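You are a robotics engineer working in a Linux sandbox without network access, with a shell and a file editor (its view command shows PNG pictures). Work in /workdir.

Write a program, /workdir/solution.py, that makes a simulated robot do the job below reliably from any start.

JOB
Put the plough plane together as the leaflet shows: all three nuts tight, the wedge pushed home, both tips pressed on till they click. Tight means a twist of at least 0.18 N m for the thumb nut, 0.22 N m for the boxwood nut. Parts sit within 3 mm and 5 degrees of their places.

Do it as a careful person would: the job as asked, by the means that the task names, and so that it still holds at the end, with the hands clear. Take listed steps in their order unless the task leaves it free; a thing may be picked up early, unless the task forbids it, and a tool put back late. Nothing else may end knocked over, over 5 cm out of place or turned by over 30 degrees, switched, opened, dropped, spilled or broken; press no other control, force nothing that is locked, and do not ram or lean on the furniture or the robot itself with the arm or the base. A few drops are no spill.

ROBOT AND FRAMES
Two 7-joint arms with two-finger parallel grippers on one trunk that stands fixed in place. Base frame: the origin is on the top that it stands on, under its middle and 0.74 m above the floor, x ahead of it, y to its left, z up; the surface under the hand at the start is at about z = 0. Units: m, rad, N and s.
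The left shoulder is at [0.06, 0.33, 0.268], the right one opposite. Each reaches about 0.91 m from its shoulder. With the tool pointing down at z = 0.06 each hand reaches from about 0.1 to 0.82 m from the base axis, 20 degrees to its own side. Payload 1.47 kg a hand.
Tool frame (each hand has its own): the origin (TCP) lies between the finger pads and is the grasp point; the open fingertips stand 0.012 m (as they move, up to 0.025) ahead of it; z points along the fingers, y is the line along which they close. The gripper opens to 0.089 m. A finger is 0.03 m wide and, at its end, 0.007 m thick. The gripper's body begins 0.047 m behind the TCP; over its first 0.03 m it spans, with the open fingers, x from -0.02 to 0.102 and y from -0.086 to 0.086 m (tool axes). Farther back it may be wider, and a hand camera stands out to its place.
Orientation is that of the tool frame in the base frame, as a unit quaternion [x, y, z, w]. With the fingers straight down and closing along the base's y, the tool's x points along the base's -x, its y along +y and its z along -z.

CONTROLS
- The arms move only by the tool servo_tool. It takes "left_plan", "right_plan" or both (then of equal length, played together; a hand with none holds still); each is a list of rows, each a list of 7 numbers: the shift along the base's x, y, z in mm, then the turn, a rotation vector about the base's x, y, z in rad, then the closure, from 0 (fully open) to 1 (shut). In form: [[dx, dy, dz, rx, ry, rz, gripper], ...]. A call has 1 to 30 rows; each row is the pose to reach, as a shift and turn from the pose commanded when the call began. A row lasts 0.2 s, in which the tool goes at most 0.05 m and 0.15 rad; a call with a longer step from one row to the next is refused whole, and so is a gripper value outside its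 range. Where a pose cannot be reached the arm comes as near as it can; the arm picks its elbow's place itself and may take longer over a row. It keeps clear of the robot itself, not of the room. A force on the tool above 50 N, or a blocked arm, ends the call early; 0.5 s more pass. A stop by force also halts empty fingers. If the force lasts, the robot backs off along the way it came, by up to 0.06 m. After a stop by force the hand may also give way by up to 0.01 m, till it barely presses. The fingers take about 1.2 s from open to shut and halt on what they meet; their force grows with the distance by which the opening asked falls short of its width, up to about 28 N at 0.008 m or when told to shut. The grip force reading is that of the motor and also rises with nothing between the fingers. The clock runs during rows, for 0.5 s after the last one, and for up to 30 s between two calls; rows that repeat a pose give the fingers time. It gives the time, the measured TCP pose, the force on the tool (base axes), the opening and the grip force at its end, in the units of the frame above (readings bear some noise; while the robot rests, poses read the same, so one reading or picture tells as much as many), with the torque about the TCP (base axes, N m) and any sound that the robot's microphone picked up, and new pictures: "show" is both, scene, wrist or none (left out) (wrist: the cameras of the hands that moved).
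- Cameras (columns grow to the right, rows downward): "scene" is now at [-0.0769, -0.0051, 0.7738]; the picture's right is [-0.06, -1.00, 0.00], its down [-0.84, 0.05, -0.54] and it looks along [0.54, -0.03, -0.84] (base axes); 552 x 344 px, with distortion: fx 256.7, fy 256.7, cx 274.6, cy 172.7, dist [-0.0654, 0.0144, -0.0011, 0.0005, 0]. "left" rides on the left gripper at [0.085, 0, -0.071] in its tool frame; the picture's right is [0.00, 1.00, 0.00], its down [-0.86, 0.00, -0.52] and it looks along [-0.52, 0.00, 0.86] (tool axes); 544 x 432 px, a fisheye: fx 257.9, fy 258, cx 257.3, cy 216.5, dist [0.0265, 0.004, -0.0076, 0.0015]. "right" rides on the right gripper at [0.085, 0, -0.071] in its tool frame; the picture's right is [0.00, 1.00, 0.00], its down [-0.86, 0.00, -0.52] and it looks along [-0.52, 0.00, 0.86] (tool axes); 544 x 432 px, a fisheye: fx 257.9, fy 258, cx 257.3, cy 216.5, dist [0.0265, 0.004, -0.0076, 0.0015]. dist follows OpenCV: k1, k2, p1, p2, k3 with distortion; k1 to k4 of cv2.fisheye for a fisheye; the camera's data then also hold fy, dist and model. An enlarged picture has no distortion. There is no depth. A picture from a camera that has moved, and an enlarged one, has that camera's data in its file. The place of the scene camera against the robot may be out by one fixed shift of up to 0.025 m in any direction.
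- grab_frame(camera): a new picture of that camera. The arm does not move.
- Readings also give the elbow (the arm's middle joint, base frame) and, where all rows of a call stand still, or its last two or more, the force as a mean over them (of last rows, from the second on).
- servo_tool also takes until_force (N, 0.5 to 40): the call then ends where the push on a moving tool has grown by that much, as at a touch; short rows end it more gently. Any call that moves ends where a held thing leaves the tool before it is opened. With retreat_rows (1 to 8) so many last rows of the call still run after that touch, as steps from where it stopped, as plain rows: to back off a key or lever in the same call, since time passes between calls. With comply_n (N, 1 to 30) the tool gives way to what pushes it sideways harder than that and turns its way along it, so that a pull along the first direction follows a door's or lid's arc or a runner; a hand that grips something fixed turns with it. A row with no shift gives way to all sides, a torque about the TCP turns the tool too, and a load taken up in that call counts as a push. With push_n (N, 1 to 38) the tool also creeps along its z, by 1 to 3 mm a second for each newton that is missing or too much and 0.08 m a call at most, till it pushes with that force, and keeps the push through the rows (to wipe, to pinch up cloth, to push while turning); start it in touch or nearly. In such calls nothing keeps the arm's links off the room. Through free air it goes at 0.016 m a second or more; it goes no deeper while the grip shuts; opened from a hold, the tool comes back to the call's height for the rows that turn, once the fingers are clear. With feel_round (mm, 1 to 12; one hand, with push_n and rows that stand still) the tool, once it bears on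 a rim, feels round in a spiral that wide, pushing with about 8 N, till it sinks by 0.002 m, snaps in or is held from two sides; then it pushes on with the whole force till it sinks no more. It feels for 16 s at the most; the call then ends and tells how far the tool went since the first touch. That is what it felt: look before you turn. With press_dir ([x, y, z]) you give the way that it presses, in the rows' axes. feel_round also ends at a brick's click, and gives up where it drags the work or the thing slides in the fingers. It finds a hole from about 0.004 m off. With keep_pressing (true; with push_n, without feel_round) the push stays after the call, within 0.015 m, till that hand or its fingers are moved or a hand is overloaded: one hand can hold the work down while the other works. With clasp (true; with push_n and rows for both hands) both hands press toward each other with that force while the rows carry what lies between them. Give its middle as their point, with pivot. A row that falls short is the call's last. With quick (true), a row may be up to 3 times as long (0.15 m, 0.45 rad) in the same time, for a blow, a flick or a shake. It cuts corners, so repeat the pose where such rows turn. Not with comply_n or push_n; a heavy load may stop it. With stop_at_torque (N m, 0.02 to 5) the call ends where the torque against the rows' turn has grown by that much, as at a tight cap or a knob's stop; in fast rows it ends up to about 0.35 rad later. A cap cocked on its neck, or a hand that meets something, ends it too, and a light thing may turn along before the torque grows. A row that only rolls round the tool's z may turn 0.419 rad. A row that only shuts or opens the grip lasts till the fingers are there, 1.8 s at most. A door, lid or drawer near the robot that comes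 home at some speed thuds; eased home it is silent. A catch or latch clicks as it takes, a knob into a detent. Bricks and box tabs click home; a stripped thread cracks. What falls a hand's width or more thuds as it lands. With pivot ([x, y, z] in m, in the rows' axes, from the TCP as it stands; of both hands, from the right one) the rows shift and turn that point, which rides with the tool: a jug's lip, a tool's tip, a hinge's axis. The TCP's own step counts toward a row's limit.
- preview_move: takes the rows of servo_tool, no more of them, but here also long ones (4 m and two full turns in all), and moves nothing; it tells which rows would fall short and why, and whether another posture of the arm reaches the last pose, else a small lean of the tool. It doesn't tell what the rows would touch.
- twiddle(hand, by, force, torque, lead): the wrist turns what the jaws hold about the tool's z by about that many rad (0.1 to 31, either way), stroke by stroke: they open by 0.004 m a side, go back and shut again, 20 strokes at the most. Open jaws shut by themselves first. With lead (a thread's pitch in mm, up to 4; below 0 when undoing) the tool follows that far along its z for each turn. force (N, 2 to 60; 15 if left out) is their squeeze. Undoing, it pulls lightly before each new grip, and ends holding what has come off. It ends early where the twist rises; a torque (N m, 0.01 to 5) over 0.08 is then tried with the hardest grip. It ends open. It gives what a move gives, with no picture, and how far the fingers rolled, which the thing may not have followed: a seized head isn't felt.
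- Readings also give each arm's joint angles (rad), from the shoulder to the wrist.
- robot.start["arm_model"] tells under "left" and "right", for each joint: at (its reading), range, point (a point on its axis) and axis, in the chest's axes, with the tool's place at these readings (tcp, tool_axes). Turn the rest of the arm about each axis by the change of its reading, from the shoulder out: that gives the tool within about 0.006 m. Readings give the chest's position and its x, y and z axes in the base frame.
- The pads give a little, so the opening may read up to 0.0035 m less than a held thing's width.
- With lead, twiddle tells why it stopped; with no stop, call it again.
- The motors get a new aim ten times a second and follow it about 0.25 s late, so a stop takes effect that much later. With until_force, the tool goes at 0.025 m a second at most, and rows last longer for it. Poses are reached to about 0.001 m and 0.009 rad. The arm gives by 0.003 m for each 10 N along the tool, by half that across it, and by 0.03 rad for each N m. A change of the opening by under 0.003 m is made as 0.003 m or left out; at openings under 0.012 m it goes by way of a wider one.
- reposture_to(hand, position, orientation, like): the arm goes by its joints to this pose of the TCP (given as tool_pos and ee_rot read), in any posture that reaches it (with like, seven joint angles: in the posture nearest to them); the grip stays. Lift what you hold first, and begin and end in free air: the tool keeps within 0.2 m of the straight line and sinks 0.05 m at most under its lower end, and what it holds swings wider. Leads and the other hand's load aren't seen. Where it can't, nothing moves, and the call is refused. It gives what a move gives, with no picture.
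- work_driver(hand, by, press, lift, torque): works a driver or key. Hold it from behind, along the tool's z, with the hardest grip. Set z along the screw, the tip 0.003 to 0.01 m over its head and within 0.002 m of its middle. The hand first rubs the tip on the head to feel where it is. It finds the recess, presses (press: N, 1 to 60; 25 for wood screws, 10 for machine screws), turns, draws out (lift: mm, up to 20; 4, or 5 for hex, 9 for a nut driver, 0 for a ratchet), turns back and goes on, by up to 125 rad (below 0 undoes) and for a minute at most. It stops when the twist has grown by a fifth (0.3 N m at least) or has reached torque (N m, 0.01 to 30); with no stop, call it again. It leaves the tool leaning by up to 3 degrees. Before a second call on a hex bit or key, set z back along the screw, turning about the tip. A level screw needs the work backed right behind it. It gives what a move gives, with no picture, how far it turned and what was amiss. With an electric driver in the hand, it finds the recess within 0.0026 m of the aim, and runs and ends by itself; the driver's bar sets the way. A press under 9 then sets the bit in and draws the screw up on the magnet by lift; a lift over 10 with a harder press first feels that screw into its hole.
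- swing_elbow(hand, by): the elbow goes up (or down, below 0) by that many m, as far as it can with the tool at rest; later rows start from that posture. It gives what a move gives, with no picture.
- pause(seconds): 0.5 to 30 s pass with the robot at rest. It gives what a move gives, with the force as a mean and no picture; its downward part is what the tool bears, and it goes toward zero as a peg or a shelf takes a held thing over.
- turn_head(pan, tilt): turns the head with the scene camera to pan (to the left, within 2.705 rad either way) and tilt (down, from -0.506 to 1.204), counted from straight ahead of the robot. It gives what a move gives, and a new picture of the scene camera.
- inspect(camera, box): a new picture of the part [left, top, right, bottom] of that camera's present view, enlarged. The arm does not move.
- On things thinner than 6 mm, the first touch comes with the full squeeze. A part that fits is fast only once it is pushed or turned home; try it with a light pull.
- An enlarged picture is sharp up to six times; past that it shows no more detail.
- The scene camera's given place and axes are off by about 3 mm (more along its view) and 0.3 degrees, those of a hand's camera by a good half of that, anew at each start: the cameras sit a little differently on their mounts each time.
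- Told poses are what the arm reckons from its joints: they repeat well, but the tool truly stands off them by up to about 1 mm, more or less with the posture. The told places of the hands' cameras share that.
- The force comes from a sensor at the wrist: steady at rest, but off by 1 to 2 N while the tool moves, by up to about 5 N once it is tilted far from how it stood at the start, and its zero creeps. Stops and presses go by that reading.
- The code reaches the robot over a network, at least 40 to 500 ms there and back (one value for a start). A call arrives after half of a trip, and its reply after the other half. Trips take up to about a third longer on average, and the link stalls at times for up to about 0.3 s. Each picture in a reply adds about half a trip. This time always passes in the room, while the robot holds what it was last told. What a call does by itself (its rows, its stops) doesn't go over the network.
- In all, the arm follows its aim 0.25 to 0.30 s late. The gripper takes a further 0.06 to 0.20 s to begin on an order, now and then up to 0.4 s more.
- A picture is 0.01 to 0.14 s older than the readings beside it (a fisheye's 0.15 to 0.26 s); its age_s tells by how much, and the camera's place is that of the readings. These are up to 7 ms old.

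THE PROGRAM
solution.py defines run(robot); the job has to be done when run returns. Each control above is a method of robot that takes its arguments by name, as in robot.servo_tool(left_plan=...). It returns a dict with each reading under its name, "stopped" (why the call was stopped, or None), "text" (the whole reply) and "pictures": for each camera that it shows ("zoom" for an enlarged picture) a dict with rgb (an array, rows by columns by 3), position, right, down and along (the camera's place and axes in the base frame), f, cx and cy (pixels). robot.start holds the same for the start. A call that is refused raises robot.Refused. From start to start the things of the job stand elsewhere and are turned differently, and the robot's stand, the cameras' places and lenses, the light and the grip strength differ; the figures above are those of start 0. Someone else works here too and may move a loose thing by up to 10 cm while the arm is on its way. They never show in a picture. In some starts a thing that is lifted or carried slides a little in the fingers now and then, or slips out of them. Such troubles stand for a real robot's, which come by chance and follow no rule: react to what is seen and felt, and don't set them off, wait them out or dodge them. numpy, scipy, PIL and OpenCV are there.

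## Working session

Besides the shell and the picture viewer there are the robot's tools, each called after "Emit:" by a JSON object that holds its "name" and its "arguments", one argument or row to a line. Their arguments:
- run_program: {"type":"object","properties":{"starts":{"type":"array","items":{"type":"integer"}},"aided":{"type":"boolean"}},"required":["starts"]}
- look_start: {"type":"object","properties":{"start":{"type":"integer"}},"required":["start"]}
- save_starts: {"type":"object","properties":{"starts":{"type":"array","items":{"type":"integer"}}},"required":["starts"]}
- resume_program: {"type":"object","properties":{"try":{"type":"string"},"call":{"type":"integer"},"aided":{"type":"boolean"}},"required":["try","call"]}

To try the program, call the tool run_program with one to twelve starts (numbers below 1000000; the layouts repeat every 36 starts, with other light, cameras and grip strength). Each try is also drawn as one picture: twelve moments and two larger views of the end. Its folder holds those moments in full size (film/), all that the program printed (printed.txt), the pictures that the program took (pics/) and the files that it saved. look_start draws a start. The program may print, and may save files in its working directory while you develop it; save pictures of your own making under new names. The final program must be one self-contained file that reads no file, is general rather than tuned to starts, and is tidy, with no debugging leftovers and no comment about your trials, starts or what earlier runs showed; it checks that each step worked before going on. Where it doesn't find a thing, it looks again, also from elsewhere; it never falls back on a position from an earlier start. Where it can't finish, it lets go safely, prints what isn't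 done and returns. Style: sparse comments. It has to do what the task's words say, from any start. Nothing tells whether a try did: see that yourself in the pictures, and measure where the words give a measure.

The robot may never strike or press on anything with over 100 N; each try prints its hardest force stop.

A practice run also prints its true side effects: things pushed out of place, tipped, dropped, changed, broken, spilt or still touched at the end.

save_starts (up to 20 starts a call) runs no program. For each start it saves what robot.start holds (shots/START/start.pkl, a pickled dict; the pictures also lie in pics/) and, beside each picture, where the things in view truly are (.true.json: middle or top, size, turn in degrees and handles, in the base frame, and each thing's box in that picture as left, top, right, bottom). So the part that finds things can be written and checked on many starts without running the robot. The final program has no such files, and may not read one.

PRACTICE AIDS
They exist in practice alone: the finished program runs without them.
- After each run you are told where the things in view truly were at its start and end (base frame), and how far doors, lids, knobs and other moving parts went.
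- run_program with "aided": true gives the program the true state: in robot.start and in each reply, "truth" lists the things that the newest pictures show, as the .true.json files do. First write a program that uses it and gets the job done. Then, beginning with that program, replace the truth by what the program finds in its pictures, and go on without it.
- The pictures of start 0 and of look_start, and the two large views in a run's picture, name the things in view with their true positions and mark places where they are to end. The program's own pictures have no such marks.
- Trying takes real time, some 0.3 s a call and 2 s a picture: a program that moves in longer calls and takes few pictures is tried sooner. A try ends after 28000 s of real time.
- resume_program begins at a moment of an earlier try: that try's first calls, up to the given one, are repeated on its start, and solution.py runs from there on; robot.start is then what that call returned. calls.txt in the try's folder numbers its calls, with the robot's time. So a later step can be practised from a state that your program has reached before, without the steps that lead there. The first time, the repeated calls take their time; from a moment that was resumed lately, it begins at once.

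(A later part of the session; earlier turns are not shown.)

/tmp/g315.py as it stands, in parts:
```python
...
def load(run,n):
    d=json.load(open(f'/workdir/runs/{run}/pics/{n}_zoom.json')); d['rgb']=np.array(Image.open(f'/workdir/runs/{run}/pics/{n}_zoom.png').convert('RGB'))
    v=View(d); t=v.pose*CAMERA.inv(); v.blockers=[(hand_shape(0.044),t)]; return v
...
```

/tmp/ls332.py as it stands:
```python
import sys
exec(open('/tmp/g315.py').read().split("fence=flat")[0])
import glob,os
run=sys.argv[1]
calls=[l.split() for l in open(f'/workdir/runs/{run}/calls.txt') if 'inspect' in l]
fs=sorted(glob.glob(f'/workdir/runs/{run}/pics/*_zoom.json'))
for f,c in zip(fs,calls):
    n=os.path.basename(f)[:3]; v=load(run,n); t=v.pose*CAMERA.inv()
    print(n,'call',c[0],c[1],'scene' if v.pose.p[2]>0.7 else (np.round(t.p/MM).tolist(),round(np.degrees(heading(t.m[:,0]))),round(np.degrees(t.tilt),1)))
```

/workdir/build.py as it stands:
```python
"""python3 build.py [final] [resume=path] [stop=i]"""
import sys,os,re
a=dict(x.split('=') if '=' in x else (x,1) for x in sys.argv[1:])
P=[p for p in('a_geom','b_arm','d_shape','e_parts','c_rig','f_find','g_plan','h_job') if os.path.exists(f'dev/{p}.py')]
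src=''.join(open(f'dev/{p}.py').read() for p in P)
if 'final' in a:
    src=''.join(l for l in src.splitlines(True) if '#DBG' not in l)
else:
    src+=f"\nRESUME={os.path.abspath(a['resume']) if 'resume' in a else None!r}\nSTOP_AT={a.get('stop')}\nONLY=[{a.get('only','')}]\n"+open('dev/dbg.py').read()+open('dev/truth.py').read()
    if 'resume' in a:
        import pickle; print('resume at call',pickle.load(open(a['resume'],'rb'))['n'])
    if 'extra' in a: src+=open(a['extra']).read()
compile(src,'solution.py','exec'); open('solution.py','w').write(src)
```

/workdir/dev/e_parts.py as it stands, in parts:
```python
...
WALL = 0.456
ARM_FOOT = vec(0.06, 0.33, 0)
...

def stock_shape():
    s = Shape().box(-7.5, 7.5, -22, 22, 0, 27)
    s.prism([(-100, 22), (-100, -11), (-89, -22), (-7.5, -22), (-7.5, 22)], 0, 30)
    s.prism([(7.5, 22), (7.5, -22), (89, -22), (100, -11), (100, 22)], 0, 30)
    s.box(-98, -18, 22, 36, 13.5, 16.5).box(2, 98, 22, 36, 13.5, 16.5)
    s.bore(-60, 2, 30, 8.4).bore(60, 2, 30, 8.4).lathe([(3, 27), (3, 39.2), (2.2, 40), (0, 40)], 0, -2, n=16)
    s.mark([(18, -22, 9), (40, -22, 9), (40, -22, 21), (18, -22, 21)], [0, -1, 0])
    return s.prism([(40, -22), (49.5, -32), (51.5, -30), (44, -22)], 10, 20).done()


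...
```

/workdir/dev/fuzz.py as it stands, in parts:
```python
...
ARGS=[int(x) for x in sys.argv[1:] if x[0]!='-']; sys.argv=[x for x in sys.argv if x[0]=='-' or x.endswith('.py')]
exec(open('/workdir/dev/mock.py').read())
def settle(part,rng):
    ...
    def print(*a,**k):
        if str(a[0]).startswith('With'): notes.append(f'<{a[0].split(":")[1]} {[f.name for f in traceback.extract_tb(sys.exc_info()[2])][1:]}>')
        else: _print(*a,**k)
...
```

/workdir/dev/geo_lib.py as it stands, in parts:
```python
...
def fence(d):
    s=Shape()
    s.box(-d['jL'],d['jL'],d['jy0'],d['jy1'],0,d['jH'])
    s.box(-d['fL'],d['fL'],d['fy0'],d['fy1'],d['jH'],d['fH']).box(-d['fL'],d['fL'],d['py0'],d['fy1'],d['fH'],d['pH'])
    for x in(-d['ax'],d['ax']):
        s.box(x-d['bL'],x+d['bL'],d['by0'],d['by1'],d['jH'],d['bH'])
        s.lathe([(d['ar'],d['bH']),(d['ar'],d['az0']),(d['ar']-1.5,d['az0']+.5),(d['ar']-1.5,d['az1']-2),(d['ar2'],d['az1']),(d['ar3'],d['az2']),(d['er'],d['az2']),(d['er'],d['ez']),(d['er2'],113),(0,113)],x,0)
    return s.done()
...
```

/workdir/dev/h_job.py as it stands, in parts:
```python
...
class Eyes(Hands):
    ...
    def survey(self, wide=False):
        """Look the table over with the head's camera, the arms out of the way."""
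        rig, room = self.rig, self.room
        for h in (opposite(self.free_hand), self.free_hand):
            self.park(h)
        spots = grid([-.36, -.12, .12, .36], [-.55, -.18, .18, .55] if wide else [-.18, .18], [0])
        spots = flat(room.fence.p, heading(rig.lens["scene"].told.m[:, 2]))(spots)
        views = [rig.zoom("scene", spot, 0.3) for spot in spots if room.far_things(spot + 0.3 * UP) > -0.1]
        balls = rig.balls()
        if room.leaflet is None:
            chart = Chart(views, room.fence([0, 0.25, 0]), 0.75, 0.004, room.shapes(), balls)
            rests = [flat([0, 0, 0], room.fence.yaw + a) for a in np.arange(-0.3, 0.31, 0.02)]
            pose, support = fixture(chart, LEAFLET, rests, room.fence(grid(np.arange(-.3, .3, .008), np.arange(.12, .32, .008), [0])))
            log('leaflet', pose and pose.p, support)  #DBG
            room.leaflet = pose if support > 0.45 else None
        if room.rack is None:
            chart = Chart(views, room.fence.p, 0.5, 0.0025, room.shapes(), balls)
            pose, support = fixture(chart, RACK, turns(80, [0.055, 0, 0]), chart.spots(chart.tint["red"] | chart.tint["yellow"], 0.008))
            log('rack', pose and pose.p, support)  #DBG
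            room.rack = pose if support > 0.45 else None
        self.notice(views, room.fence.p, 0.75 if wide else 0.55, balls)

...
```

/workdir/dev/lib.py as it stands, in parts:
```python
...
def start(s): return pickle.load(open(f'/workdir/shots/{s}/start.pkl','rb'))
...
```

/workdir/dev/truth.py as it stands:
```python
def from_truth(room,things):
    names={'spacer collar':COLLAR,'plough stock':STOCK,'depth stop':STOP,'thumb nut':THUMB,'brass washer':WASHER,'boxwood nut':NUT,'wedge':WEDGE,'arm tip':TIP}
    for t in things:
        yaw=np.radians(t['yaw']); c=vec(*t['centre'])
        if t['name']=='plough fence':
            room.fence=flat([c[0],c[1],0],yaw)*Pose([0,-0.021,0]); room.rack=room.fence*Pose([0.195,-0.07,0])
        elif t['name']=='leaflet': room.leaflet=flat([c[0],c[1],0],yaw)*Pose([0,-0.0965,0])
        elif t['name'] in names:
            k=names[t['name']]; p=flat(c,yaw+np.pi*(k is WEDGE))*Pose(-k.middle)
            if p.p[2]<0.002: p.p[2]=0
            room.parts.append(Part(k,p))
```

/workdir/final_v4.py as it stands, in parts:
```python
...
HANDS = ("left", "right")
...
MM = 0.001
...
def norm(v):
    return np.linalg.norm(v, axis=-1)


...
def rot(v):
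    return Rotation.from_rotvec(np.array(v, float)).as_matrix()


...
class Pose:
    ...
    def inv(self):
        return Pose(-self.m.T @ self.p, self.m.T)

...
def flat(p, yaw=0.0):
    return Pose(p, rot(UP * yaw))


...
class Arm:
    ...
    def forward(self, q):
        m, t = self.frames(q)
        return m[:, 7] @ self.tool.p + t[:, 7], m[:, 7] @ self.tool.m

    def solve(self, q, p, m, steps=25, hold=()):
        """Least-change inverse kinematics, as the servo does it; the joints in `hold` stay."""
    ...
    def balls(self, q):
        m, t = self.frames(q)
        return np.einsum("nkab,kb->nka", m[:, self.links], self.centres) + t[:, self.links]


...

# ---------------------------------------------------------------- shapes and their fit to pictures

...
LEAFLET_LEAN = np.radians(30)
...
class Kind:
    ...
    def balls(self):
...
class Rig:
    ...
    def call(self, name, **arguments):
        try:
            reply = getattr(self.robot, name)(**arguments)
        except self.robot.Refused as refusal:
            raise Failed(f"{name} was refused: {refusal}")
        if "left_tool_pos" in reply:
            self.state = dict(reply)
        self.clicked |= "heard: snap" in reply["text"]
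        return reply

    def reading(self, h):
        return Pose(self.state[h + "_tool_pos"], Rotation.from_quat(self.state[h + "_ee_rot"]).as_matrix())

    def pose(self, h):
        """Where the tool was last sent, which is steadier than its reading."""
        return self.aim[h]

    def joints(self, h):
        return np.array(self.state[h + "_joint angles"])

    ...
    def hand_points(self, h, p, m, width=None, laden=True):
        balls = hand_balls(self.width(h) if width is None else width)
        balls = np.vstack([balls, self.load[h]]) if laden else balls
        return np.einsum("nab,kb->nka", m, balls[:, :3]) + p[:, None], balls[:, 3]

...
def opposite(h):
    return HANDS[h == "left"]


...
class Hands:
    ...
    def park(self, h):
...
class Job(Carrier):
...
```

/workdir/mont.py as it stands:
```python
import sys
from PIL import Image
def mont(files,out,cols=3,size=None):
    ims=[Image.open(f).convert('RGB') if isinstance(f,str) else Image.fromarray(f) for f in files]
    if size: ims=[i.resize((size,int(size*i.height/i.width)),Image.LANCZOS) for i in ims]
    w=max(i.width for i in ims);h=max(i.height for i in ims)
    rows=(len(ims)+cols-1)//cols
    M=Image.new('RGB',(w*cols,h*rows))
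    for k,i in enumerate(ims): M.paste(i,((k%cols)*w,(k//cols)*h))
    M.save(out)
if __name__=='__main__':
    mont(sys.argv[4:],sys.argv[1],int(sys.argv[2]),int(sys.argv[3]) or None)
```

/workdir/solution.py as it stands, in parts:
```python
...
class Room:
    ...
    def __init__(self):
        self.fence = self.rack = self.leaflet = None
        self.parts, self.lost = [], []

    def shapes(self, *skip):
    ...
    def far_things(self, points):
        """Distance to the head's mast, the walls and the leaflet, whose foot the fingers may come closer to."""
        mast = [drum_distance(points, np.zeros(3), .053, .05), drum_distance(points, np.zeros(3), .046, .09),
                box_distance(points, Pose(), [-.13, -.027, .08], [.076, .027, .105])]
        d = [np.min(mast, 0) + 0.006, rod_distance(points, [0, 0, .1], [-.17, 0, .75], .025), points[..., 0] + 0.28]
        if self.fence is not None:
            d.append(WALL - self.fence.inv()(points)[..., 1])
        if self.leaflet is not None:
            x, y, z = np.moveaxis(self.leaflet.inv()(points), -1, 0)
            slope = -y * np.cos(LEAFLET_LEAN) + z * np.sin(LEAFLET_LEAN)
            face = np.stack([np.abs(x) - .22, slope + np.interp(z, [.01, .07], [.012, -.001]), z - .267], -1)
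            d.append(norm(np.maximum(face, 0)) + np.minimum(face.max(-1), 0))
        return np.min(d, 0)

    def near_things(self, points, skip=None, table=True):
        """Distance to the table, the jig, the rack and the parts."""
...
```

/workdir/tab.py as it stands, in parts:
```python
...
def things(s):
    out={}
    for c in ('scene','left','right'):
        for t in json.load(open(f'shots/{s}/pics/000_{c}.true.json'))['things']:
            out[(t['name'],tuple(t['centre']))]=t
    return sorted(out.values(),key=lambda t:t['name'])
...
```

```bash
cd /workdir && cat tab.py | head -20; cat > /tmp/park.py <<'E'
import sys,pickle,glob,time,os; sys.path.insert(0,'/workdir')
exec(open(sys.argv[1]).read())
from tab import things
np.set_printoptions(precision=3,suppress=True,linewidth=200)
LAY={}
def truth(n):
    T={t['name']:t for t in things(n)}
    if 'leaflet' not in T or 'plough fence' not in T: T={**{t['name']:t for t in things(n%36)},**T}
    f,l=T['plough fence'],T['leaflet']
    return (flat([*f['centre'][:2],0],np.radians(f['yaw']))*Pose([0,-0.021,0]),flat([*l['centre'][:2],0],np.radians(l['yaw']))*Pose([0,-0.0965,0]))
class Mock:
    class Refused(Exception): pass
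    def __init__(s,n):
        s.start=pickle.load(open(f'/workdir/shots/{n}/start.pkl','rb')); s.st={k:v for k,v in s.start.items() if k!='pictures'}; s.log=[]
    def set(s,h,q):
        p,m=s.job.rig.arms[h].forward(q); s.st[h+'_joint angles']=np.array(q).ravel(); s.st[h+'_tool_pos']=p[0]; s.st[h+'_ee_rot']=Rotation.from_matrix(m[0]).as_quat()
    def check(s,h,Q,name):
        rig=s.job.rig; arm=rig.arms[h]; Q=np.array(Q); hand,radii=rig.hand_points(h,*arm.forward(Q))
        pts,radii=np.concatenate([arm.balls(Q)[:,4:],hand],1),np.r_[arm.radii[4:],radii]
        x,y,z=np.moveaxis(s.leaf.inv()(pts),-1,0); slope=-y*np.cos(LEAFLET_LEAN)+z*np.sin(LEAFLET_LEAN)
        face=np.stack([np.abs(x)-.22,slope,z-.267],-1); d=norm(np.maximum(face,0))+np.minimum(face.max(-1),0)-radii
        s.log.append((h[0]+name,round(d[0].min(),3),round(d.min(),3),int(np.unravel_index(d.argmin(),d.shape)[1])))
    def servo_tool(s,left_plan=None,right_plan=None,**o):
        h,plan=('left',left_plan) if left_plan else ('right',right_plan)
        T=s.job.rig.pose(h); q=np.array(s.st[h+'_joint angles']); Q=[q]
        for r in plan:
            r=np.array(r); q,miss=s.job.rig.arms[h].solve(q,T.p+r[:3]*MM,(rot(r[3:6])@T.m)[None]); Q.append(q[0])
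        s.check(h,Q,'S'); s.set(h,q); return {**s.st,'stopped':None,'text':''}
    def reposture_to(s,hand,position,orientation,like):
        s.check(hand,np.linspace(s.st[hand+'_joint angles'],like,60),'J'); s.set(hand,np.array(like)); return {**s.st,'stopped':None,'text':''}
ns=[int(x) for x in sys.argv[2:]] or sorted((int(os.path.basename(d)) for d in glob.glob('/workdir/shots/*')),key=lambda n:(n%36,n))
for n in ns:
    m=Mock(n); job=m.job=Job(m); job.room.fence,m.leaf=truth(n); t=time.time()
    for h in HANDS: m.set(h,m.st[h+'_joint angles']); job.rig.aim[h]=job.rig.reading(h)
    try:
        job.park(opposite(job.free_hand)); job.park(job.free_hand); err=''
    except Failed as e: err='FAIL '+str(e)
    L=job.room.fence.inv()*m.leaf
    print(n%36,n,L.p[:2],round(np.degrees(L.yaw)),f'{time.time()-t:.1f}s','worst',min(l[2] for l in m.log) if m.log else None,' '.join(f'{a}:{b}>{c}#{d}' if c<0.05 else a for a,b,c,d in m.log),err,flush=True)
E
OMP_NUM_THREADS=1 timeout 500 python3 /tmp/park.py final_v4.py
```

```text
import json,glob,sys,pickle
def things(s):
    out={}
    for c in ('scene','left','right'):
        for t in json.load(open(f'shots/{s}/pics/000_{c}.true.json'))['things']:
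            out[(t['name'],tuple(t['centre']))]=t
    return sorted(out.values(),key=lambda t:t['name'])
if __name__=='__main__':
  for s in range(40):
    try: T=things(s)
    except Exception as e: continue
    print('---',s,len(T))
    print('; '.join(f"{t['name']} {t['centre']} y{t['yaw']:.0f}"+(f" t{t['tilt']}" if t['tilt'] else '')+(f" {t['size']}" if t['name'] in ('depth stop','wedge','plough stock','arm tip') else '') for t in T))
0 0 [0.101 0.233] 3 0.2s worst 0.127 lS lS rS rS 
0 36 [0.101 0.233] 3 0.1s worst 0.186 lS lS rS rS 
1 1 [-0.078  0.218] 0 0.9s worst 0.137 lJ rS rS 
1 37 [-0.078  0.218] 0 0.8s worst 0.092 lJ rS rS 
2 2 [0.01  0.212] -4 0.1s worst 0.043 rS:0.043>0.043#0 rS lS lS 
2 38 [0.01  0.212] -4 0.1s worst 0.076 rS rS lS lS 
3 3 [0.055 0.236] 2 0.1s worst 0.143 rS rS lS lS 
3 39 [0.055 0.235] 2 0.1s worst 0.113 rS rS lS lS 
4 4 [0.042 0.227] 1 0.2s worst 0.192 lS lS rS rS 
5 5 [0.081 0.235] 3 0.9s worst 0.113 rJ lS lS 
6 6 [-0.044  0.221] 6 0.1s worst 0.197 rS rS lS lS 
7 7 [0.057 0.241] -2 0.1s worst 0.117 rS rS lS lS 
8 8 [-0.09   0.231] -3 0.1s worst 0.095 lS lS rS rS 
8 332 [-0.09   0.231] -3 10.3s worst -0.049 lJ:0.051>-0.049#84 lJ rS rS 
8 368 [-0.09   0.231] -3 0.1s worst 0.131 lS lS rS rS 
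8 404 [-0.09   0.231] -3 0.1s worst 0.128 lS lS rS rS 
8 440 [-0.09   0.231] -3 0.1s worst 0.126 lS lS rS rS 
8 476 [-0.09   0.231] -3 0.1s worst 0.1 lS lS rS rS 
8 512 [-0.09   0.231] -3 0.1s worst 0.132 lS lS rS rS 
8 548 [-0.09   0.231] -3 0.1s worst 0.039 lS:0.039>0.039#20 lS rS rS 
8 584 [-0.09   0.231] -3 0.2s worst 0.126 lS lS rS rS 
8 620 [-0.09   0.231] -3 0.1s worst 0.037 lS:0.037>0.037#20 lS rS rS 
8 656 [-0.09   0.231] -3 0.1s worst 0.025 lS:0.025>0.025#20 lS rS rS 
8 692 [-0.09   0.231] -3 0.1s worst 0.126 lS lS rS rS 
8 728 [-0.09   0.231] -3 11.2s worst -0.034 lJ:0.091>-0.034#84 lS lJ rS rS 
9 9 [-0.048  0.245] 1 0.1s worst 0.203 rS rS lS lS 
10 10 [0.05 0.22] -2 0.2s worst 0.128 rS rS lS lS 
11 11 [0.083 0.228] 4 0.1s worst 0.159 rS rS lS lS 
12 12 [-0.031  0.219] 1 0.1s worst 0.097 rS rS lS lS 
13 13 [0.087 0.225] 1 0.2s worst 0.117 rS rS lS lS 
14 14 [0.08  0.243] 0 0.1s worst 0.127 rS rS lS lS 
15 15 [-0.009  0.242] 2 0.2s worst 0.155 rS rS lS lS 
16 16 [-0.016  0.237] -3 0.1s worst 0.193 rS rS lS lS 
17 17 [-0.001  0.218] 0 0.1s worst 0.188 lS lS rS rS 
18 18 [0.056 0.232] 4 0.1s worst 0.165 rS rS lS lS 
19 19 [0.041 0.241] 0 0.2s worst 0.021 rS:0.021>0.021#16 rS lS lS 
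20 20 [-0.01   0.233] 0 0.2s worst 0.112 rS rS lS lS 
21 21 [-0.065  0.241] 2 0.1s worst 0.17 rS rS lS lS 
22 22 [-0.015  0.212] 8 0.1s worst 0.195 rS rS lS lS 
23 23 [-0.014  0.24 ] 3 0.1s worst 0.122 rS rS lS lS 
24 24 [0.019 0.224] 0 0.1s worst 0.141 rS rS lS 
24 348 [0.019 0.224] 0 0.1s worst 0.179 rS rS lS 
24 384 [0.019 0.224] 0 0.1s worst 0.148 rS rS lS 
24 420 [0.019 0.224] 0 0.1s worst 0.133 rS rS lS 
24 456 [0.019 0.224] 0 0.1s worst 0.11 rS rS lS 
25 25 [-0.033  0.24 ] 1 0.1s worst 0.2 rS rS lS lS 
26 26 [0.004 0.233] 4 0.8s worst 0.077 lJ rS rS 
27 27 [0.01  0.211] 3 0.1s worst 0.128 rS rS lS lS 
28 28 [0.004 0.226] -2 0.5s worst 0.17 rS rS lS lS 
29 29 [0.007 0.244] -1 0.1s worst 0.199 rS rS lS lS 
30 30 [-0.023  0.243] -2 0.1s worst 0.166 lS lS rS rS 
31 31 [-0.074  0.229] -5 0.8s worst 0.185 rJ lS lS 
32 32 [-0.003  0.215] 8 0.1s worst 0.195 rS rS lS lS 
33 33 [0.093 0.223] -1 0.1s worst 0.183 lS lS rS rS 
34 34 [-0.085  0.23 ] -5 0.1s worst 0.106 rS rS lS lS 
34 358 [-0.085  0.23 ] -5 0.2s worst 0.113 rS rS lS lS 
34 394 [-0.085  0.23 ] -5 0.1s worst 0.162 rS rS lS lS 
35 35 [-0.061  0.245] 2 0.1s worst 0.152 lS lS rS rS 
35 359 [-0.061  0.245] 2 0.1s worst 0.139 lS lS rS rS 
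35 395 [-0.061  0.245] 2 0.1s worst 0.156 lS lS rS rS 
```

```bash
cd /workdir && python3 - <<'E'
p='dev/e_parts.py'; s=open(p).read()
old="""        if self.leaflet is not None:
            x, y, z = np.moveaxis(self.leaflet.inv()(points), -1, 0)
            slope = -y * np.cos(LEAFLET_LEAN) + z * np.sin(LEAFLET_LEAN)
            face = np.stack([np.abs(x) - .22, slope + np.interp(z, [.01, .07], [.012, -.001]), z - .267], -1)
            d.append(norm(np.maximum(face, 0)) + np.minimum(face.max(-1), 0))
        return np.min(d, 0)
"""
new="""        if self.leaflet is not None:
            d.append(leaflet_distance(points, self.leaflet, 0.22))
        elif self.fence is not None and not self.surveyed:
            # Till it has been looked for, the leaflet may stand anywhere along the wall, ahead of the arms' feet.
            along_wall = leaflet_distance(points, self.fence * Pose([0, WALL - 0.24, 0]), 0.34)
            d.append(np.maximum(along_wall, ARM_FOOT[0] + 0.1 - points[..., 0]))
        return np.min(d, 0)
"""
assert s.count(old)==1; s=s.replace(old,new)
old="""def stock_shape():"""
new='''def leaflet_distance(points, pose, half):
    x, y, z = np.moveaxis(pose.inv()(points), -1, 0)
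    slope = -y * np.cos(LEAFLET_LEAN) + z * np.sin(LEAFLET_LEAN)
    face = np.stack([np.abs(x) - half, slope + np.interp(z, [.01, .07], [.012, -.001]), z - .267], -1)
    return norm(np.maximum(face, 0)) + np.minimum(face.max(-1), 0)


'''+old
assert s.count(old)==1; s=s.replace(old,new)
old="""        self.parts, self.lost = [], []
"""
assert s.count(old)==1; s=s.replace(old,old+"        self.surveyed = False\n")
open(p,'w').write(s)
p='dev/h_job.py'; s=open(p).read()
old="""        if room.rack is None:
"""
assert s.count(old)==1; s=s.replace(old,"        room.surveyed = True\n"+old); open(p,'w').write(s)
E
python3 build.py final && cp solution.py cand5.py && cp final_v4.py solution.py && diff final_v4.py cand5.py; OMP_NUM_THREADS=1 timeout 500 python3 /tmp/park.py cand5.py | awk '{ if ($0 ~ /J|FAIL|#/) print }'
```

```text
1 1 [-0.078  0.218] 0 0.8s worst 0.137 lJ rS rS 
1 37 [-0.078  0.218] 0 0.8s worst 0.092 lJ rS rS 
2 2 [0.01  0.212] -4 0.1s worst 0.043 rS:0.043>0.043#0 rS lS lS 
5 5 [0.081 0.235] 3 0.8s worst 0.113 rJ lS lS 
8 332 [-0.09   0.231] -3 9.9s worst -0.049 lJ:0.051>-0.049#84 lJ rS rS 
8 548 [-0.09   0.231] -3 0.1s worst 0.039 lS:0.039>0.039#20 lS rS rS 
8 620 [-0.09   0.231] -3 0.1s worst 0.037 lS:0.037>0.037#20 lS rS rS 
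8 656 [-0.09   0.231] -3 0.1s worst 0.025 lS:0.025>0.025#20 lS rS rS 
8 728 [-0.09   0.231] -3 11.1s worst -0.034 lJ:0.091>-0.034#84 lS lJ rS rS 
19 19 [0.041 0.241] 0 0.1s worst 0.021 rS:0.021>0.021#16 rS lS lS 
26 26 [0.004 0.233] 4 0.8s worst 0.077 lJ rS rS 
31 31 [-0.074  0.229] -5 0.8s worst 0.185 rJ lS lS 
Traceback (most recent call last):
  File "<stdin>", line 17, in <module>
AssertionError
```

```bash
cd /workdir && python3 /tmp/ls332.py 057_start335 | tail -22; python3 - <<'E'
from mont import mont
mont([f'runs/057_start332/pics/{n}_zoom.png' for n in (281,294,306,311)],'pics/m332w.png',4,400)
E
sed -n "$(grep -n '^class Carrier' solution.py | cut -d: -f1),+96p" solution.py; sed -n 1335,1402p solution.py; awk '$1>=236 && $1<=268' runs/057_start332/calls.txt | paste -sd' '
```

```text
178 call 147 308.4 ([561.0, -35.0, 165.0], 120, np.float64(0.0))
212 call 176 394.6 ([561.0, -35.0, 150.0], 94, np.float64(0.0))
214 call 178 401.1 ([328.0, -152.0, 72.0], -60, np.float64(0.0))
219 call 183 411.7 ([441.0, -34.0, 164.0], 104, np.float64(0.0))
252 call 212 497.7 ([440.0, -33.0, 151.0], 70, np.float64(0.0))
254 call 214 504.5 ([390.0, -330.0, 438.0], 0, np.float64(0.0))
255 call 215 504.6 ([390.0, -330.0, 438.0], 0, np.float64(0.0))
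258 call 218 510.0 ([860.0, -166.0, 72.0], 33, np.float64(40.2))
265 call 224 518.9 ([725.0, -157.0, 200.0], 0, np.float64(34.3))
266 call 225 519.0 ([725.0, -157.0, 200.0], 0, np.float64(34.3))
267 call 226 519.2 ([725.0, -157.0, 200.0], 0, np.float64(34.3))
268 call 227 519.3 ([725.0, -157.0, 200.0], 0, np.float64(34.3))
271 call 230 529.7 ([839.0, -186.0, 75.0], 35, np.float64(28.7))
283 call 241 559.4 ([547.0, 205.0, 71.0], -117, np.float64(0.0))
287 call 245 569.6 ([401.0, 75.0, 86.0], -50, np.float64(0.0))
300 call 257 588.2 ([434.0, 34.0, 140.0], -50, np.float64(0.0))
303 call 260 592.9 ([386.0, 60.0, 73.0], -30, np.float64(0.0))
307 call 264 599.8 ([561.0, -35.0, 164.0], -30, np.float64(0.0))
315 call 271 608.0 ([561.0, -36.0, 168.0], -30, np.float64(0.0))
317 call 273 612.3 ([201.0, 130.0, 72.0], -60, np.float64(0.0))
321 call 277 619.3 ([441.0, -34.0, 165.0], -45, np.float64(0.0))
328 call 284 627.6 ([441.0, -35.0, 168.0], -45, np.float64(0.0))
class Carrier(Eyes):
    def take(self, part, choose):
        """Pick the part up with the best of the grasps that `choose` offers."""
        rig = self.rig
        for attempt in range(4):
            options = choose()
            if not options:
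                raise Failed(f"no hand can get at the {part.kind.name}")
            h, expected = options[0].hand, part.pose
            options = [g for g in options if g.hand == h]
            self.use(h)
            try:
                grasp = options[self.go(h, [(backed(part.pose * g.tool), [part.pose * g.tool]) for g in options])]
            except Awkward:
                part.balks[h] += 1
                raise
            if abs(rig.width(h) - grasp.width - SLACK) > 0.002:
                rig.grip(h, grasp.width + SLACK)
            if not blind(self.room, part, [part.pose * grasp.tool])[0]:
                self.close_look(part)
            goal = part.pose * grasp.tool
            off, angle = expected.gap(part.pose)
            if off < 0.012 and angle < 0.12 and rate(rig, h, [goal], grasp.width + SLACK, part)[0] < np.inf:
                break
        else:
            raise Failed(f"the {part.kind.name} cannot be made out")
        reply = rig.follow(h, steps(rig.pose(h), backed(goal, 0.03)) + steps(backed(goal, 0.03), goal, 0.006), until_force=6)
        grounded = reply["stopped"] and rig.pose(h).gap(goal)[0] < 0.0025
        if grounded:
            rig.shift(h, UP * 0.001)
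        if grounded or not reply["stopped"]:
            rig.grip(h, 0)
        if not 0.75 * grasp.width - 0.002 < rig.width(h) < grasp.width + 0.003:
            rig.grip(h, max(rig.width(h) + 0.004, grasp.width + SLACK))
            rig.move(h, backed(goal))
            self.lose(part, "was not caught by the fingers")
        self.carried, self.grasp, part.held, part.moved = part, grasp, True, True
        balls = part.kind.balls()
        rig.load[h] = np.c_[grasp.tool.inv()(balls[:, :3]), balls[:, 3]]
        rig.least_width[h] = 0.75 * grasp.width - 0.002

    def let_go(self, slack=SLACK):
        rig, h, part = self.rig, self.hand, self.carried
        part.pose, part.held = rig.pose(h) * self.grasp.tool.inv(), False
        rig.load[h], rig.least_width[h], self.carried = np.zeros((0, 4)), -1.0, None
        rig.grip(h, self.grasp.width + slack)
        return part

    def put_down(self, worth):
        """Set the part down on a free spot; `worth` tells what it would cost to take it up from there."""
        rig, room, h, grasp, kind = self.rig, self.room, self.hand, self.grasp, self.carried.kind
        lie, margin, slack = (grasp.lie, 0.05, WIDE) if grasp.lie else (Pose(), 0.028, SLACK)
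        rest = lie if kind.upset(-lie.m[2]) > 0.5 else Pose()
        lie = lie.shifted(UP * max(0, -underside(lie * grasp.tool, grasp.width + slack)))
        tool = lie * grasp.tool
        origin = rig.pose(h) * tool.inv()

        def aside(pose):
            return pose.shifted(-0.045 * bool(grasp.lie) * pose.m[:, 2] * [1, 1, 0])

        spots = room.fence(grid(np.arange(-.36, .37, .03), np.arange(-.24, .2, .03), [0]))
        spots = spots[norm((spots - origin.p)[:, :2]) > 0.07]
        spots = spots[np.argsort(0.5 * norm(spots - origin.p) + np.abs(norm(spots - rig.arms[self.free_hand].shoulder) - 0.56))]
        found, outline = [], lie(kind.corners[::len(kind.corners) // 40 + 1])
        for spot in spots:
            places = [flat(spot, origin.yaw + turn) for turn in (0, .5, -.5, 1, -1, 1.5, -1.5, 2.2, -2.2, 3)]
            points = np.array([x(outline) for x in places])
            free = (room.near_things(points, table=False).min(1) > margin) & (room.far_things(points).min(1) > margin + 0.022)
            places = [x for x, ok in zip(places, free) if ok]
            if not places or any(norm(spot - x.p) < 0.05 for _, x in found):
                continue
            costs = rate(rig, h, [x * tool for x in places], grasp.width + slack) + 0.03 * np.arange(len(places))
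            found += [(0.4 * costs[i] + worth(Part(kind, places[i] * rest)), places[i]) for i in np.argsort(costs)[:2] if costs[i] < np.inf]
            if len(found) > 15 or any(cost < 0.8 for cost, _ in found):
                break
        places = [x for _, x in sorted(found, key=lambda pair: pair[0])]
        while places:
            goals = [x * tool for x in places]
            place = places.pop(self.go(h, [(x.shifted(0.025 * UP), [x, aside(x), backed(aside(x))]) for x in goals]))
            goal = place * tool
            rig.move(h, goal.shifted(-0.001 * UP), 0.004, until_force=4)
            if (rig.pose(h).p - goal.p)[2] < 0.008:
                part = self.let_go(slack)
                part.pose = place * rest
                if grasp.lie:
                    rig.move(h, aside(rig.pose(h)), 0.008)
                rig.move(h, backed(rig.pose(h)))
                if grasp.lie:
                    room.forget(part)
                    self.search(place.p, kind)
                return
        raise Failed(f"there is no free spot for the {kind.name}")


# ---------------------------------------------------------------- the job

class Seat:

    For a part that has fallen over, `lie` is the pose in which it is to be let go.
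    """

    def __init__(self, hand, tool, width, stance=None, lie=None):
        self.hand, self.tool, self.width, self.stance, self.lie = hand, tool, width, stance, lie


def from_above(grip, floor, yaw, lean, edge):
    point, _, width, low = grip
    m = pointing(yaw, lean)
    edge -= 0.015 * np.clip(lean / 0.8, -1, 1)
    height = max(low, floor + np.clip(low, 0.0003, 0.0015) + (0.015 - abs(edge)) * abs(np.sin(lean)))
    return Pose(point + UP * height - m @ [edge, 0, finger_reach(width)], m)


def way_out(m):
    """The direction in which a hand with these axes leaves a part: upward and back, between the pads."""
    return unit(UP - m[..., 2] - m[..., 1] * m[..., 2, 1:2])


def backed(pose, by=0.045):
    return pose.shifted(way_out(pose.m) * by)


def rate(rig, h, poses, width, skip=None):
    """How awkward each pose is for this hand; infinite where it cannot go."""
    cost = np.full(len(poses), np.inf)
    p, m = stacked(poses)
    spare = np.minimum(*(rig.hand_clearance(h, p + way_out(m) * d, m, width, skip) for d in (0, 0.015)))
    for swivel in (0.0, 0.45, -0.45, 0.9):
        todo = np.flatnonzero((spare > 0) & (cost > 0.6 * abs(swivel) + 0.5))
        if len(todo):
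            q, sound = rig.arms[h].postures([poses[i] for i in todo], swivel)
            todo, q = todo[sound], q[sound]
        if len(todo):
            room = rig.clearance(h, q, width, other=False)
            price = (0.12 * q[:, 6] ** 2 + 0.6 * abs(swivel) + 20 * np.maximum(0, 0.04 - room)
                     + 2 * np.maximum(0, 0.9 - q[:, 3]) + np.where(room < 0.014, np.inf, 0))
            cost[todo] = np.minimum(cost[todo], price)
    return cost + 300 * np.maximum(0, 0.005 - spare)


def blind(room, part, poses):
    """Whether something hides the part from the camera of a hand that is about to come down to each pose."""
    eyes = np.array([backed(x)(CAMERA.p) for x in poses])
    lines = part.middle + np.linspace(0.1, 0.7, 13)[:, None, None] * (eyes - part.middle)
    return room.near_things(lines, part).min(0) < 0.002


def reach_costs(rig, h, part, tools, width, skip=None):
    poses = [part.pose * tool for tool in tools]
    walled = rig.room.fence.inv()(rig.arms[h].shoulder)[1] > 0.15
    return rate(rig, h, poses, width + SLACK, skip) + 1.2 * blind(rig.room, part, poses) + 0.4 * walled + 1.2 * part.balks[h]


def grasps(rig, part, grips, stances):
    """The workable grasps on an upright part, each with its cost."""
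    rim = part.pose.p + np.array([0.021 * level(a) for a in ROUND])
    out, floor = [], min(0.0, -rig.room.near_things(rim, part).min()) if part.kind is WASHER else 0.0
    for h in HANDS:
        for rank, grip in enumerate(grips):
            options = [Grasp(h, from_above(grip, floor, yaw, *stance), grip[2], (rank, *stance))
                       for yaw in (ROUND if grip[1] is None else [grip[1]]) for stance in stances]
            costs = reach_costs(rig, h, part, [g.tool for g in options], grip[2], part)
            out += [(cost + np.abs(g.stance) @ [0.15, 1.5, 75], g) for cost, g in zip(costs, options) if cost < np.inf]
    return sorted(out, key=lambda pair: pair[0])

236 618.7 s reposture_to 237 623.5 s servo_tool 238 625.0 s servo_tool 239 625.2 s inspect 240 627.9 s servo_tool 241 629.5 s servo_tool 242 630.5 s servo_tool 243 633.1 s servo_tool 244 635.1 s reposture_to 245 635.4 s inspect 246 635.9 s inspect 247 636.4 s inspect 248 636.9 s inspect 249 645.2 s servo_tool 250 646.4 s servo_tool 251 646.7 s inspect 252 650.9 s servo_tool 253 652.6 s servo_tool 254 654.2 s servo_tool 255 655.5 s servo_tool 256 658.3 s servo_tool 257 658.6 s inspect 258 659.0 s inspect 259 659.5 s inspect 260 660.0 s inspect 261 667.5 s servo_tool 262 668.8 s servo_tool 263 669.1 s inspect 264 673.6 s servo_tool 265 675.2 s servo_tool 266 680.5 s servo_tool 267 680.9 s inspect 268 682.5 s servo_tool
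```

View /workdir/pics/m332w.png

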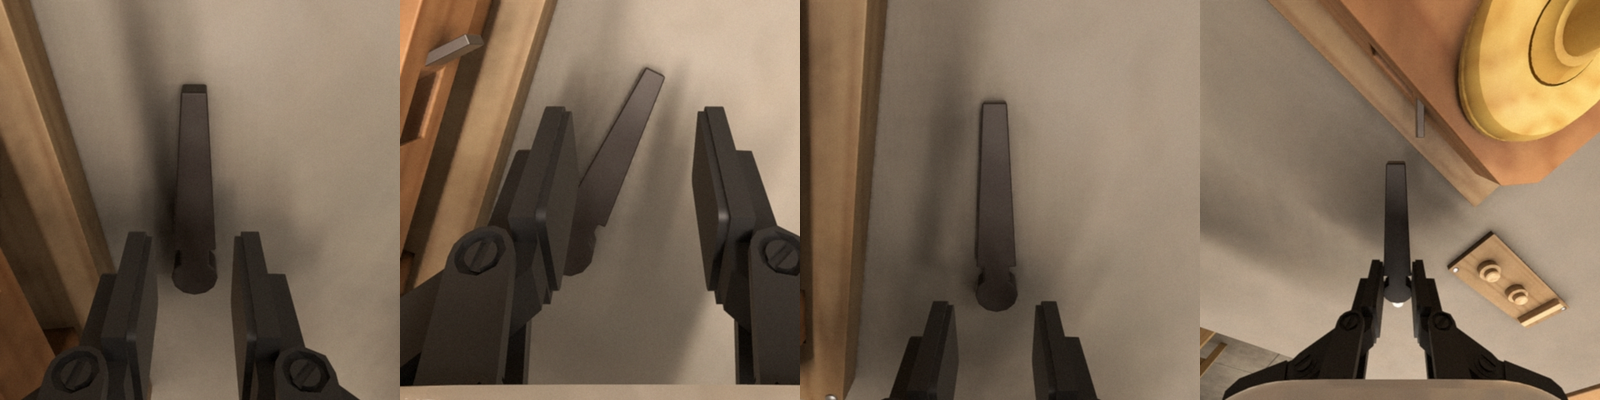

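```bash
cd /workdir && grep -n "def stock_shape\|def drum_distance\|def far_things\|self.lost = \|^class Room" dev/*.py; python3 - <<'E'
p='dev/e_parts.py'; s=open(p).read()
i=s.index("        if self.leaflet is not None:\n            x, y, z"); print(s[i:i+600])
E
```

```text
dev/b_arm.py:127:def drum_distance(points, centre, radius, height):
dev/c_rig.py:3:class Room:
dev/c_rig.py:8:        self.parts, self.lost = [], []
dev/c_rig.py:27:    def far_things(self, points):
dev/e_parts.py:45:def stock_shape():Traceback (most recent call last):
  File "<stdin>", line 2, in <module>
ValueError: substring not found
```

```bash
cd /workdir && python3 - <<'E'
def sub(p,old,new):
    s=open(p).read(); assert s.count(old)==1,(p,old); open(p,'w').write(s.replace(old,new))
sub('dev/c_rig.py',"""        if self.leaflet is not None:
            x, y, z = np.moveaxis(self.leaflet.inv()(points), -1, 0)
            slope = -y * np.cos(LEAFLET_LEAN) + z * np.sin(LEAFLET_LEAN)
            face = np.stack([np.abs(x) - .22, slope + np.interp(z, [.01, .07], [.012, -.001]), z - .267], -1)
            d.append(norm(np.maximum(face, 0)) + np.minimum(face.max(-1), 0))
""","""        if self.leaflet is not None:
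            d.append(leaflet_distance(points, self.leaflet, 0.22))
        elif self.fence is not None and not self.surveyed:
            # Till it has been looked for, the leaflet may stand anywhere along the wall, ahead of the arms' feet.
            along_wall = leaflet_distance(points, self.fence * Pose([0, WALL - 0.24, 0]), 0.34)
            d.append(np.maximum(along_wall, ARM_FOOT[0] + 0.1 - points[..., 0]))
""")
sub('dev/e_parts.py',"def stock_shape():",'''def leaflet_distance(points, pose, half):
    x, y, z = np.moveaxis(pose.inv()(points), -1, 0)
    slope = -y * np.cos(LEAFLET_LEAN) + z * np.sin(LEAFLET_LEAN)
    face = np.stack([np.abs(x) - half, slope + np.interp(z, [.01, .07], [.012, -.001]), z - .267], -1)
    return norm(np.maximum(face, 0)) + np.minimum(face.max(-1), 0)


def stock_shape():''')
sub('dev/c_rig.py',"        self.parts, self.lost = [], []\n","        self.parts, self.lost = [], []\n        self.surveyed = False\n")
sub('dev/h_job.py',"        if room.rack is None:\n","        room.surveyed = True\n        if room.rack is None:\n")
E
python3 build.py final && cp solution.py cand5.py && cp final_v4.py solution.py && diff final_v4.py cand5.py; OMP_NUM_THREADS=1 timeout 500 python3 /tmp/park.py cand5.py | awk '{ if ($0 ~ /J|FAIL|#/) print }'
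```

```text
556a557,563
> def leaflet_distance(points, pose, half):
>     x, y, z = np.moveaxis(pose.inv()(points), -1, 0)
>     slope = -y * np.cos(LEAFLET_LEAN) + z * np.sin(LEAFLET_LEAN)
>     face = np.stack([np.abs(x) - half, slope + np.interp(z, [.01, .07], [.012, -.001]), z - .267], -1)
>     return norm(np.maximum(face, 0)) + np.minimum(face.max(-1), 0)
> 
> 
737a745
>         self.surveyed = False
764,767c772,776
<             x, y, z = np.moveaxis(self.leaflet.inv()(points), -1, 0)
<             slope = -y * np.cos(LEAFLET_LEAN) + z * np.sin(LEAFLET_LEAN)
<             face = np.stack([np.abs(x) - .22, slope + np.interp(z, [.01, .07], [.012, -.001]), z - .267], -1)
<             d.append(norm(np.maximum(face, 0)) + np.minimum(face.max(-1), 0))
---
>             d.append(leaflet_distance(points, self.leaflet, 0.22))
>         elif self.fence is not None and not self.surveyed:
>             # Till it has been looked for, the leaflet may stand anywhere along the wall, ahead of the arms' feet.
>             along_wall = leaflet_distance(points, self.fence * Pose([0, WALL - 0.24, 0]), 0.34)
>             d.append(np.maximum(along_wall, ARM_FOOT[0] + 0.1 - points[..., 0]))
1576a1586
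>         room.surveyed = True
1 1 [-0.078  0.218] 0 0.9s worst 0.137 lJ rS rS 
1 37 [-0.078  0.218] 0 0.9s worst 0.092 lJ rS rS 
2 2 [0.01  0.212] -4 0.1s worst 0.043 rS:0.043>0.043#0 rS lS lS 
5 5 [0.081 0.235] 3 0.9s worst 0.113 rJ lS lS 
8 332 [-0.09   0.231] -3 7.5s worst None  FAIL the left arm has no clear way
8 548 [-0.09   0.231] -3 0.1s worst 0.039 lS:0.039>0.039#20 lS rS rS 
8 620 [-0.09   0.231] -3 0.1s worst 0.037 lS:0.037>0.037#20 lS rS rS 
8 656 [-0.09   0.231] -3 0.1s worst 0.025 lS:0.025>0.025#20 lS rS rS 
8 728 [-0.09   0.231] -3 9.2s worst None  FAIL the left arm has no clear way
19 19 [0.041 0.241] 0 0.2s worst 0.021 rS:0.021>0.021#16 rS lS lS 
26 26 [0.004 0.233] 4 0.9s worst 0.077 lJ rS rS 
31 31 [-0.074  0.229] -5 0.9s worst 0.185 rJ lS lS 
```

```bash
cd /workdir && cmp solution.py final_v4.py && echo same && wc -l solution.py cand5.py && diff final_v4.py cand5.py; cat /tmp/park.py
```

```text
same
  2289 solution.py
  2299 cand5.py
  4588 total
556a557,563
> def leaflet_distance(points, pose, half):
>     x, y, z = np.moveaxis(pose.inv()(points), -1, 0)
>     slope = -y * np.cos(LEAFLET_LEAN) + z * np.sin(LEAFLET_LEAN)
>     face = np.stack([np.abs(x) - half, slope + np.interp(z, [.01, .07], [.012, -.001]), z - .267], -1)
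>     return norm(np.maximum(face, 0)) + np.minimum(face.max(-1), 0)
> 
> 
737a745
>         self.surveyed = False
764,767c772,776
<             x, y, z = np.moveaxis(self.leaflet.inv()(points), -1, 0)
<             slope = -y * np.cos(LEAFLET_LEAN) + z * np.sin(LEAFLET_LEAN)
<             face = np.stack([np.abs(x) - .22, slope + np.interp(z, [.01, .07], [.012, -.001]), z - .267], -1)
<             d.append(norm(np.maximum(face, 0)) + np.minimum(face.max(-1), 0))
---
>             d.append(leaflet_distance(points, self.leaflet, 0.22))
>         elif self.fence is not None and not self.surveyed:
>             # Till it has been looked for, the leaflet may stand anywhere along the wall, ahead of the arms' feet.
>             along_wall = leaflet_distance(points, self.fence * Pose([0, WALL - 0.24, 0]), 0.34)
>             d.append(np.maximum(along_wall, ARM_FOOT[0] + 0.1 - points[..., 0]))
1576a1586
>         room.surveyed = True
import sys,pickle,glob,time,os; sys.path.insert(0,'/workdir')
exec(open(sys.argv[1]).read())
from tab import things
np.set_printoptions(precision=3,suppress=True,linewidth=200)
LAY={}
def truth(n):
    T={t['name']:t for t in things(n)}
    if 'leaflet' not in T or 'plough fence' not in T: T={**{t['name']:t for t in things(n%36)},**T}
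    f,l=T['plough fence'],T['leaflet']
    return (flat([*f['centre'][:2],0],np.radians(f['yaw']))*Pose([0,-0.021,0]),flat([*l['centre'][:2],0],np.radians(l['yaw']))*Pose([0,-0.0965,0]))
class Mock:
    class Refused(Exception): pass
    def __init__(s,n):
        s.start=pickle.load(open(f'/workdir/shots/{n}/start.pkl','rb')); s.st={k:v for k,v in s.start.items() if k!='pictures'}; s.log=[]
    def set(s,h,q):
        p,m=s.job.rig.arms[h].forward(q); s.st[h+'_joint angles']=np.array(q).ravel(); s.st[h+'_tool_pos']=p[0]; s.st[h+'_ee_rot']=Rotation.from_matrix(m[0]).as_quat()
    def check(s,h,Q,name):
        rig=s.job.rig; arm=rig.arms[h]; Q=np.array(Q); hand,radii=rig.hand_points(h,*arm.forward(Q))
        pts,radii=np.concatenate([arm.balls(Q)[:,4:],hand],1),np.r_[arm.radii[4:],radii]
        x,y,z=np.moveaxis(s.leaf.inv()(pts),-1,0); slope=-y*np.cos(LEAFLET_LEAN)+z*np.sin(LEAFLET_LEAN)
        face=np.stack([np.abs(x)-.22,slope,z-.267],-1); d=norm(np.maximum(face,0))+np.minimum(face.max(-1),0)-radii
        s.log.append((h[0]+name,round(d[0].min(),3),round(d.min(),3),int(np.unravel_index(d.argmin(),d.shape)[1])))
    def servo_tool(s,left_plan=None,right_plan=None,**o):
        h,plan=('left',left_plan) if left_plan else ('right',right_plan)
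        T=s.job.rig.pose(h); q=np.array(s.st[h+'_joint angles']); Q=[q]
        for r in plan:
            r=np.array(r); q,miss=s.job.rig.arms[h].solve(q,T.p+r[:3]*MM,(rot(r[3:6])@T.m)[None]); Q.append(q[0])
        s.check(h,Q,'S'); s.set(h,q); return {**s.st,'stopped':None,'text':''}
    def reposture_to(s,hand,position,orientation,like):
        s.check(hand,np.linspace(s.st[hand+'_joint angles'],like,60),'J'); s.set(hand,np.array(like)); return {**s.st,'stopped':None,'text':''}
ns=[int(x) for x in sys.argv[2:]] or sorted((int(os.path.basename(d)) for d in glob.glob('/workdir/shots/*')),key=lambda n:(n%36,n))
for n in ns:
    m=Mock(n); job=m.job=Job(m); job.room.fence,m.leaf=truth(n); t=time.time()
    for h in HANDS: m.set(h,m.st[h+'_joint angles']); job.rig.aim[h]=job.rig.reading(h)
    try:
        job.park(opposite(job.free_hand)); job.park(job.free_hand); err=''
    except Failed as e: err='FAIL '+str(e)
    L=job.room.fence.inv()*m.leaf
    print(n%36,n,L.p[:2],round(np.degrees(L.yaw)),f'{time.time()-t:.1f}s','worst',min(l[2] for l in m.log) if m.log else None,' '.join(f'{a}:{b}>{c}#{d}' if c<0.05 else a for a,b,c,d in m.log),err,flush=True)
```

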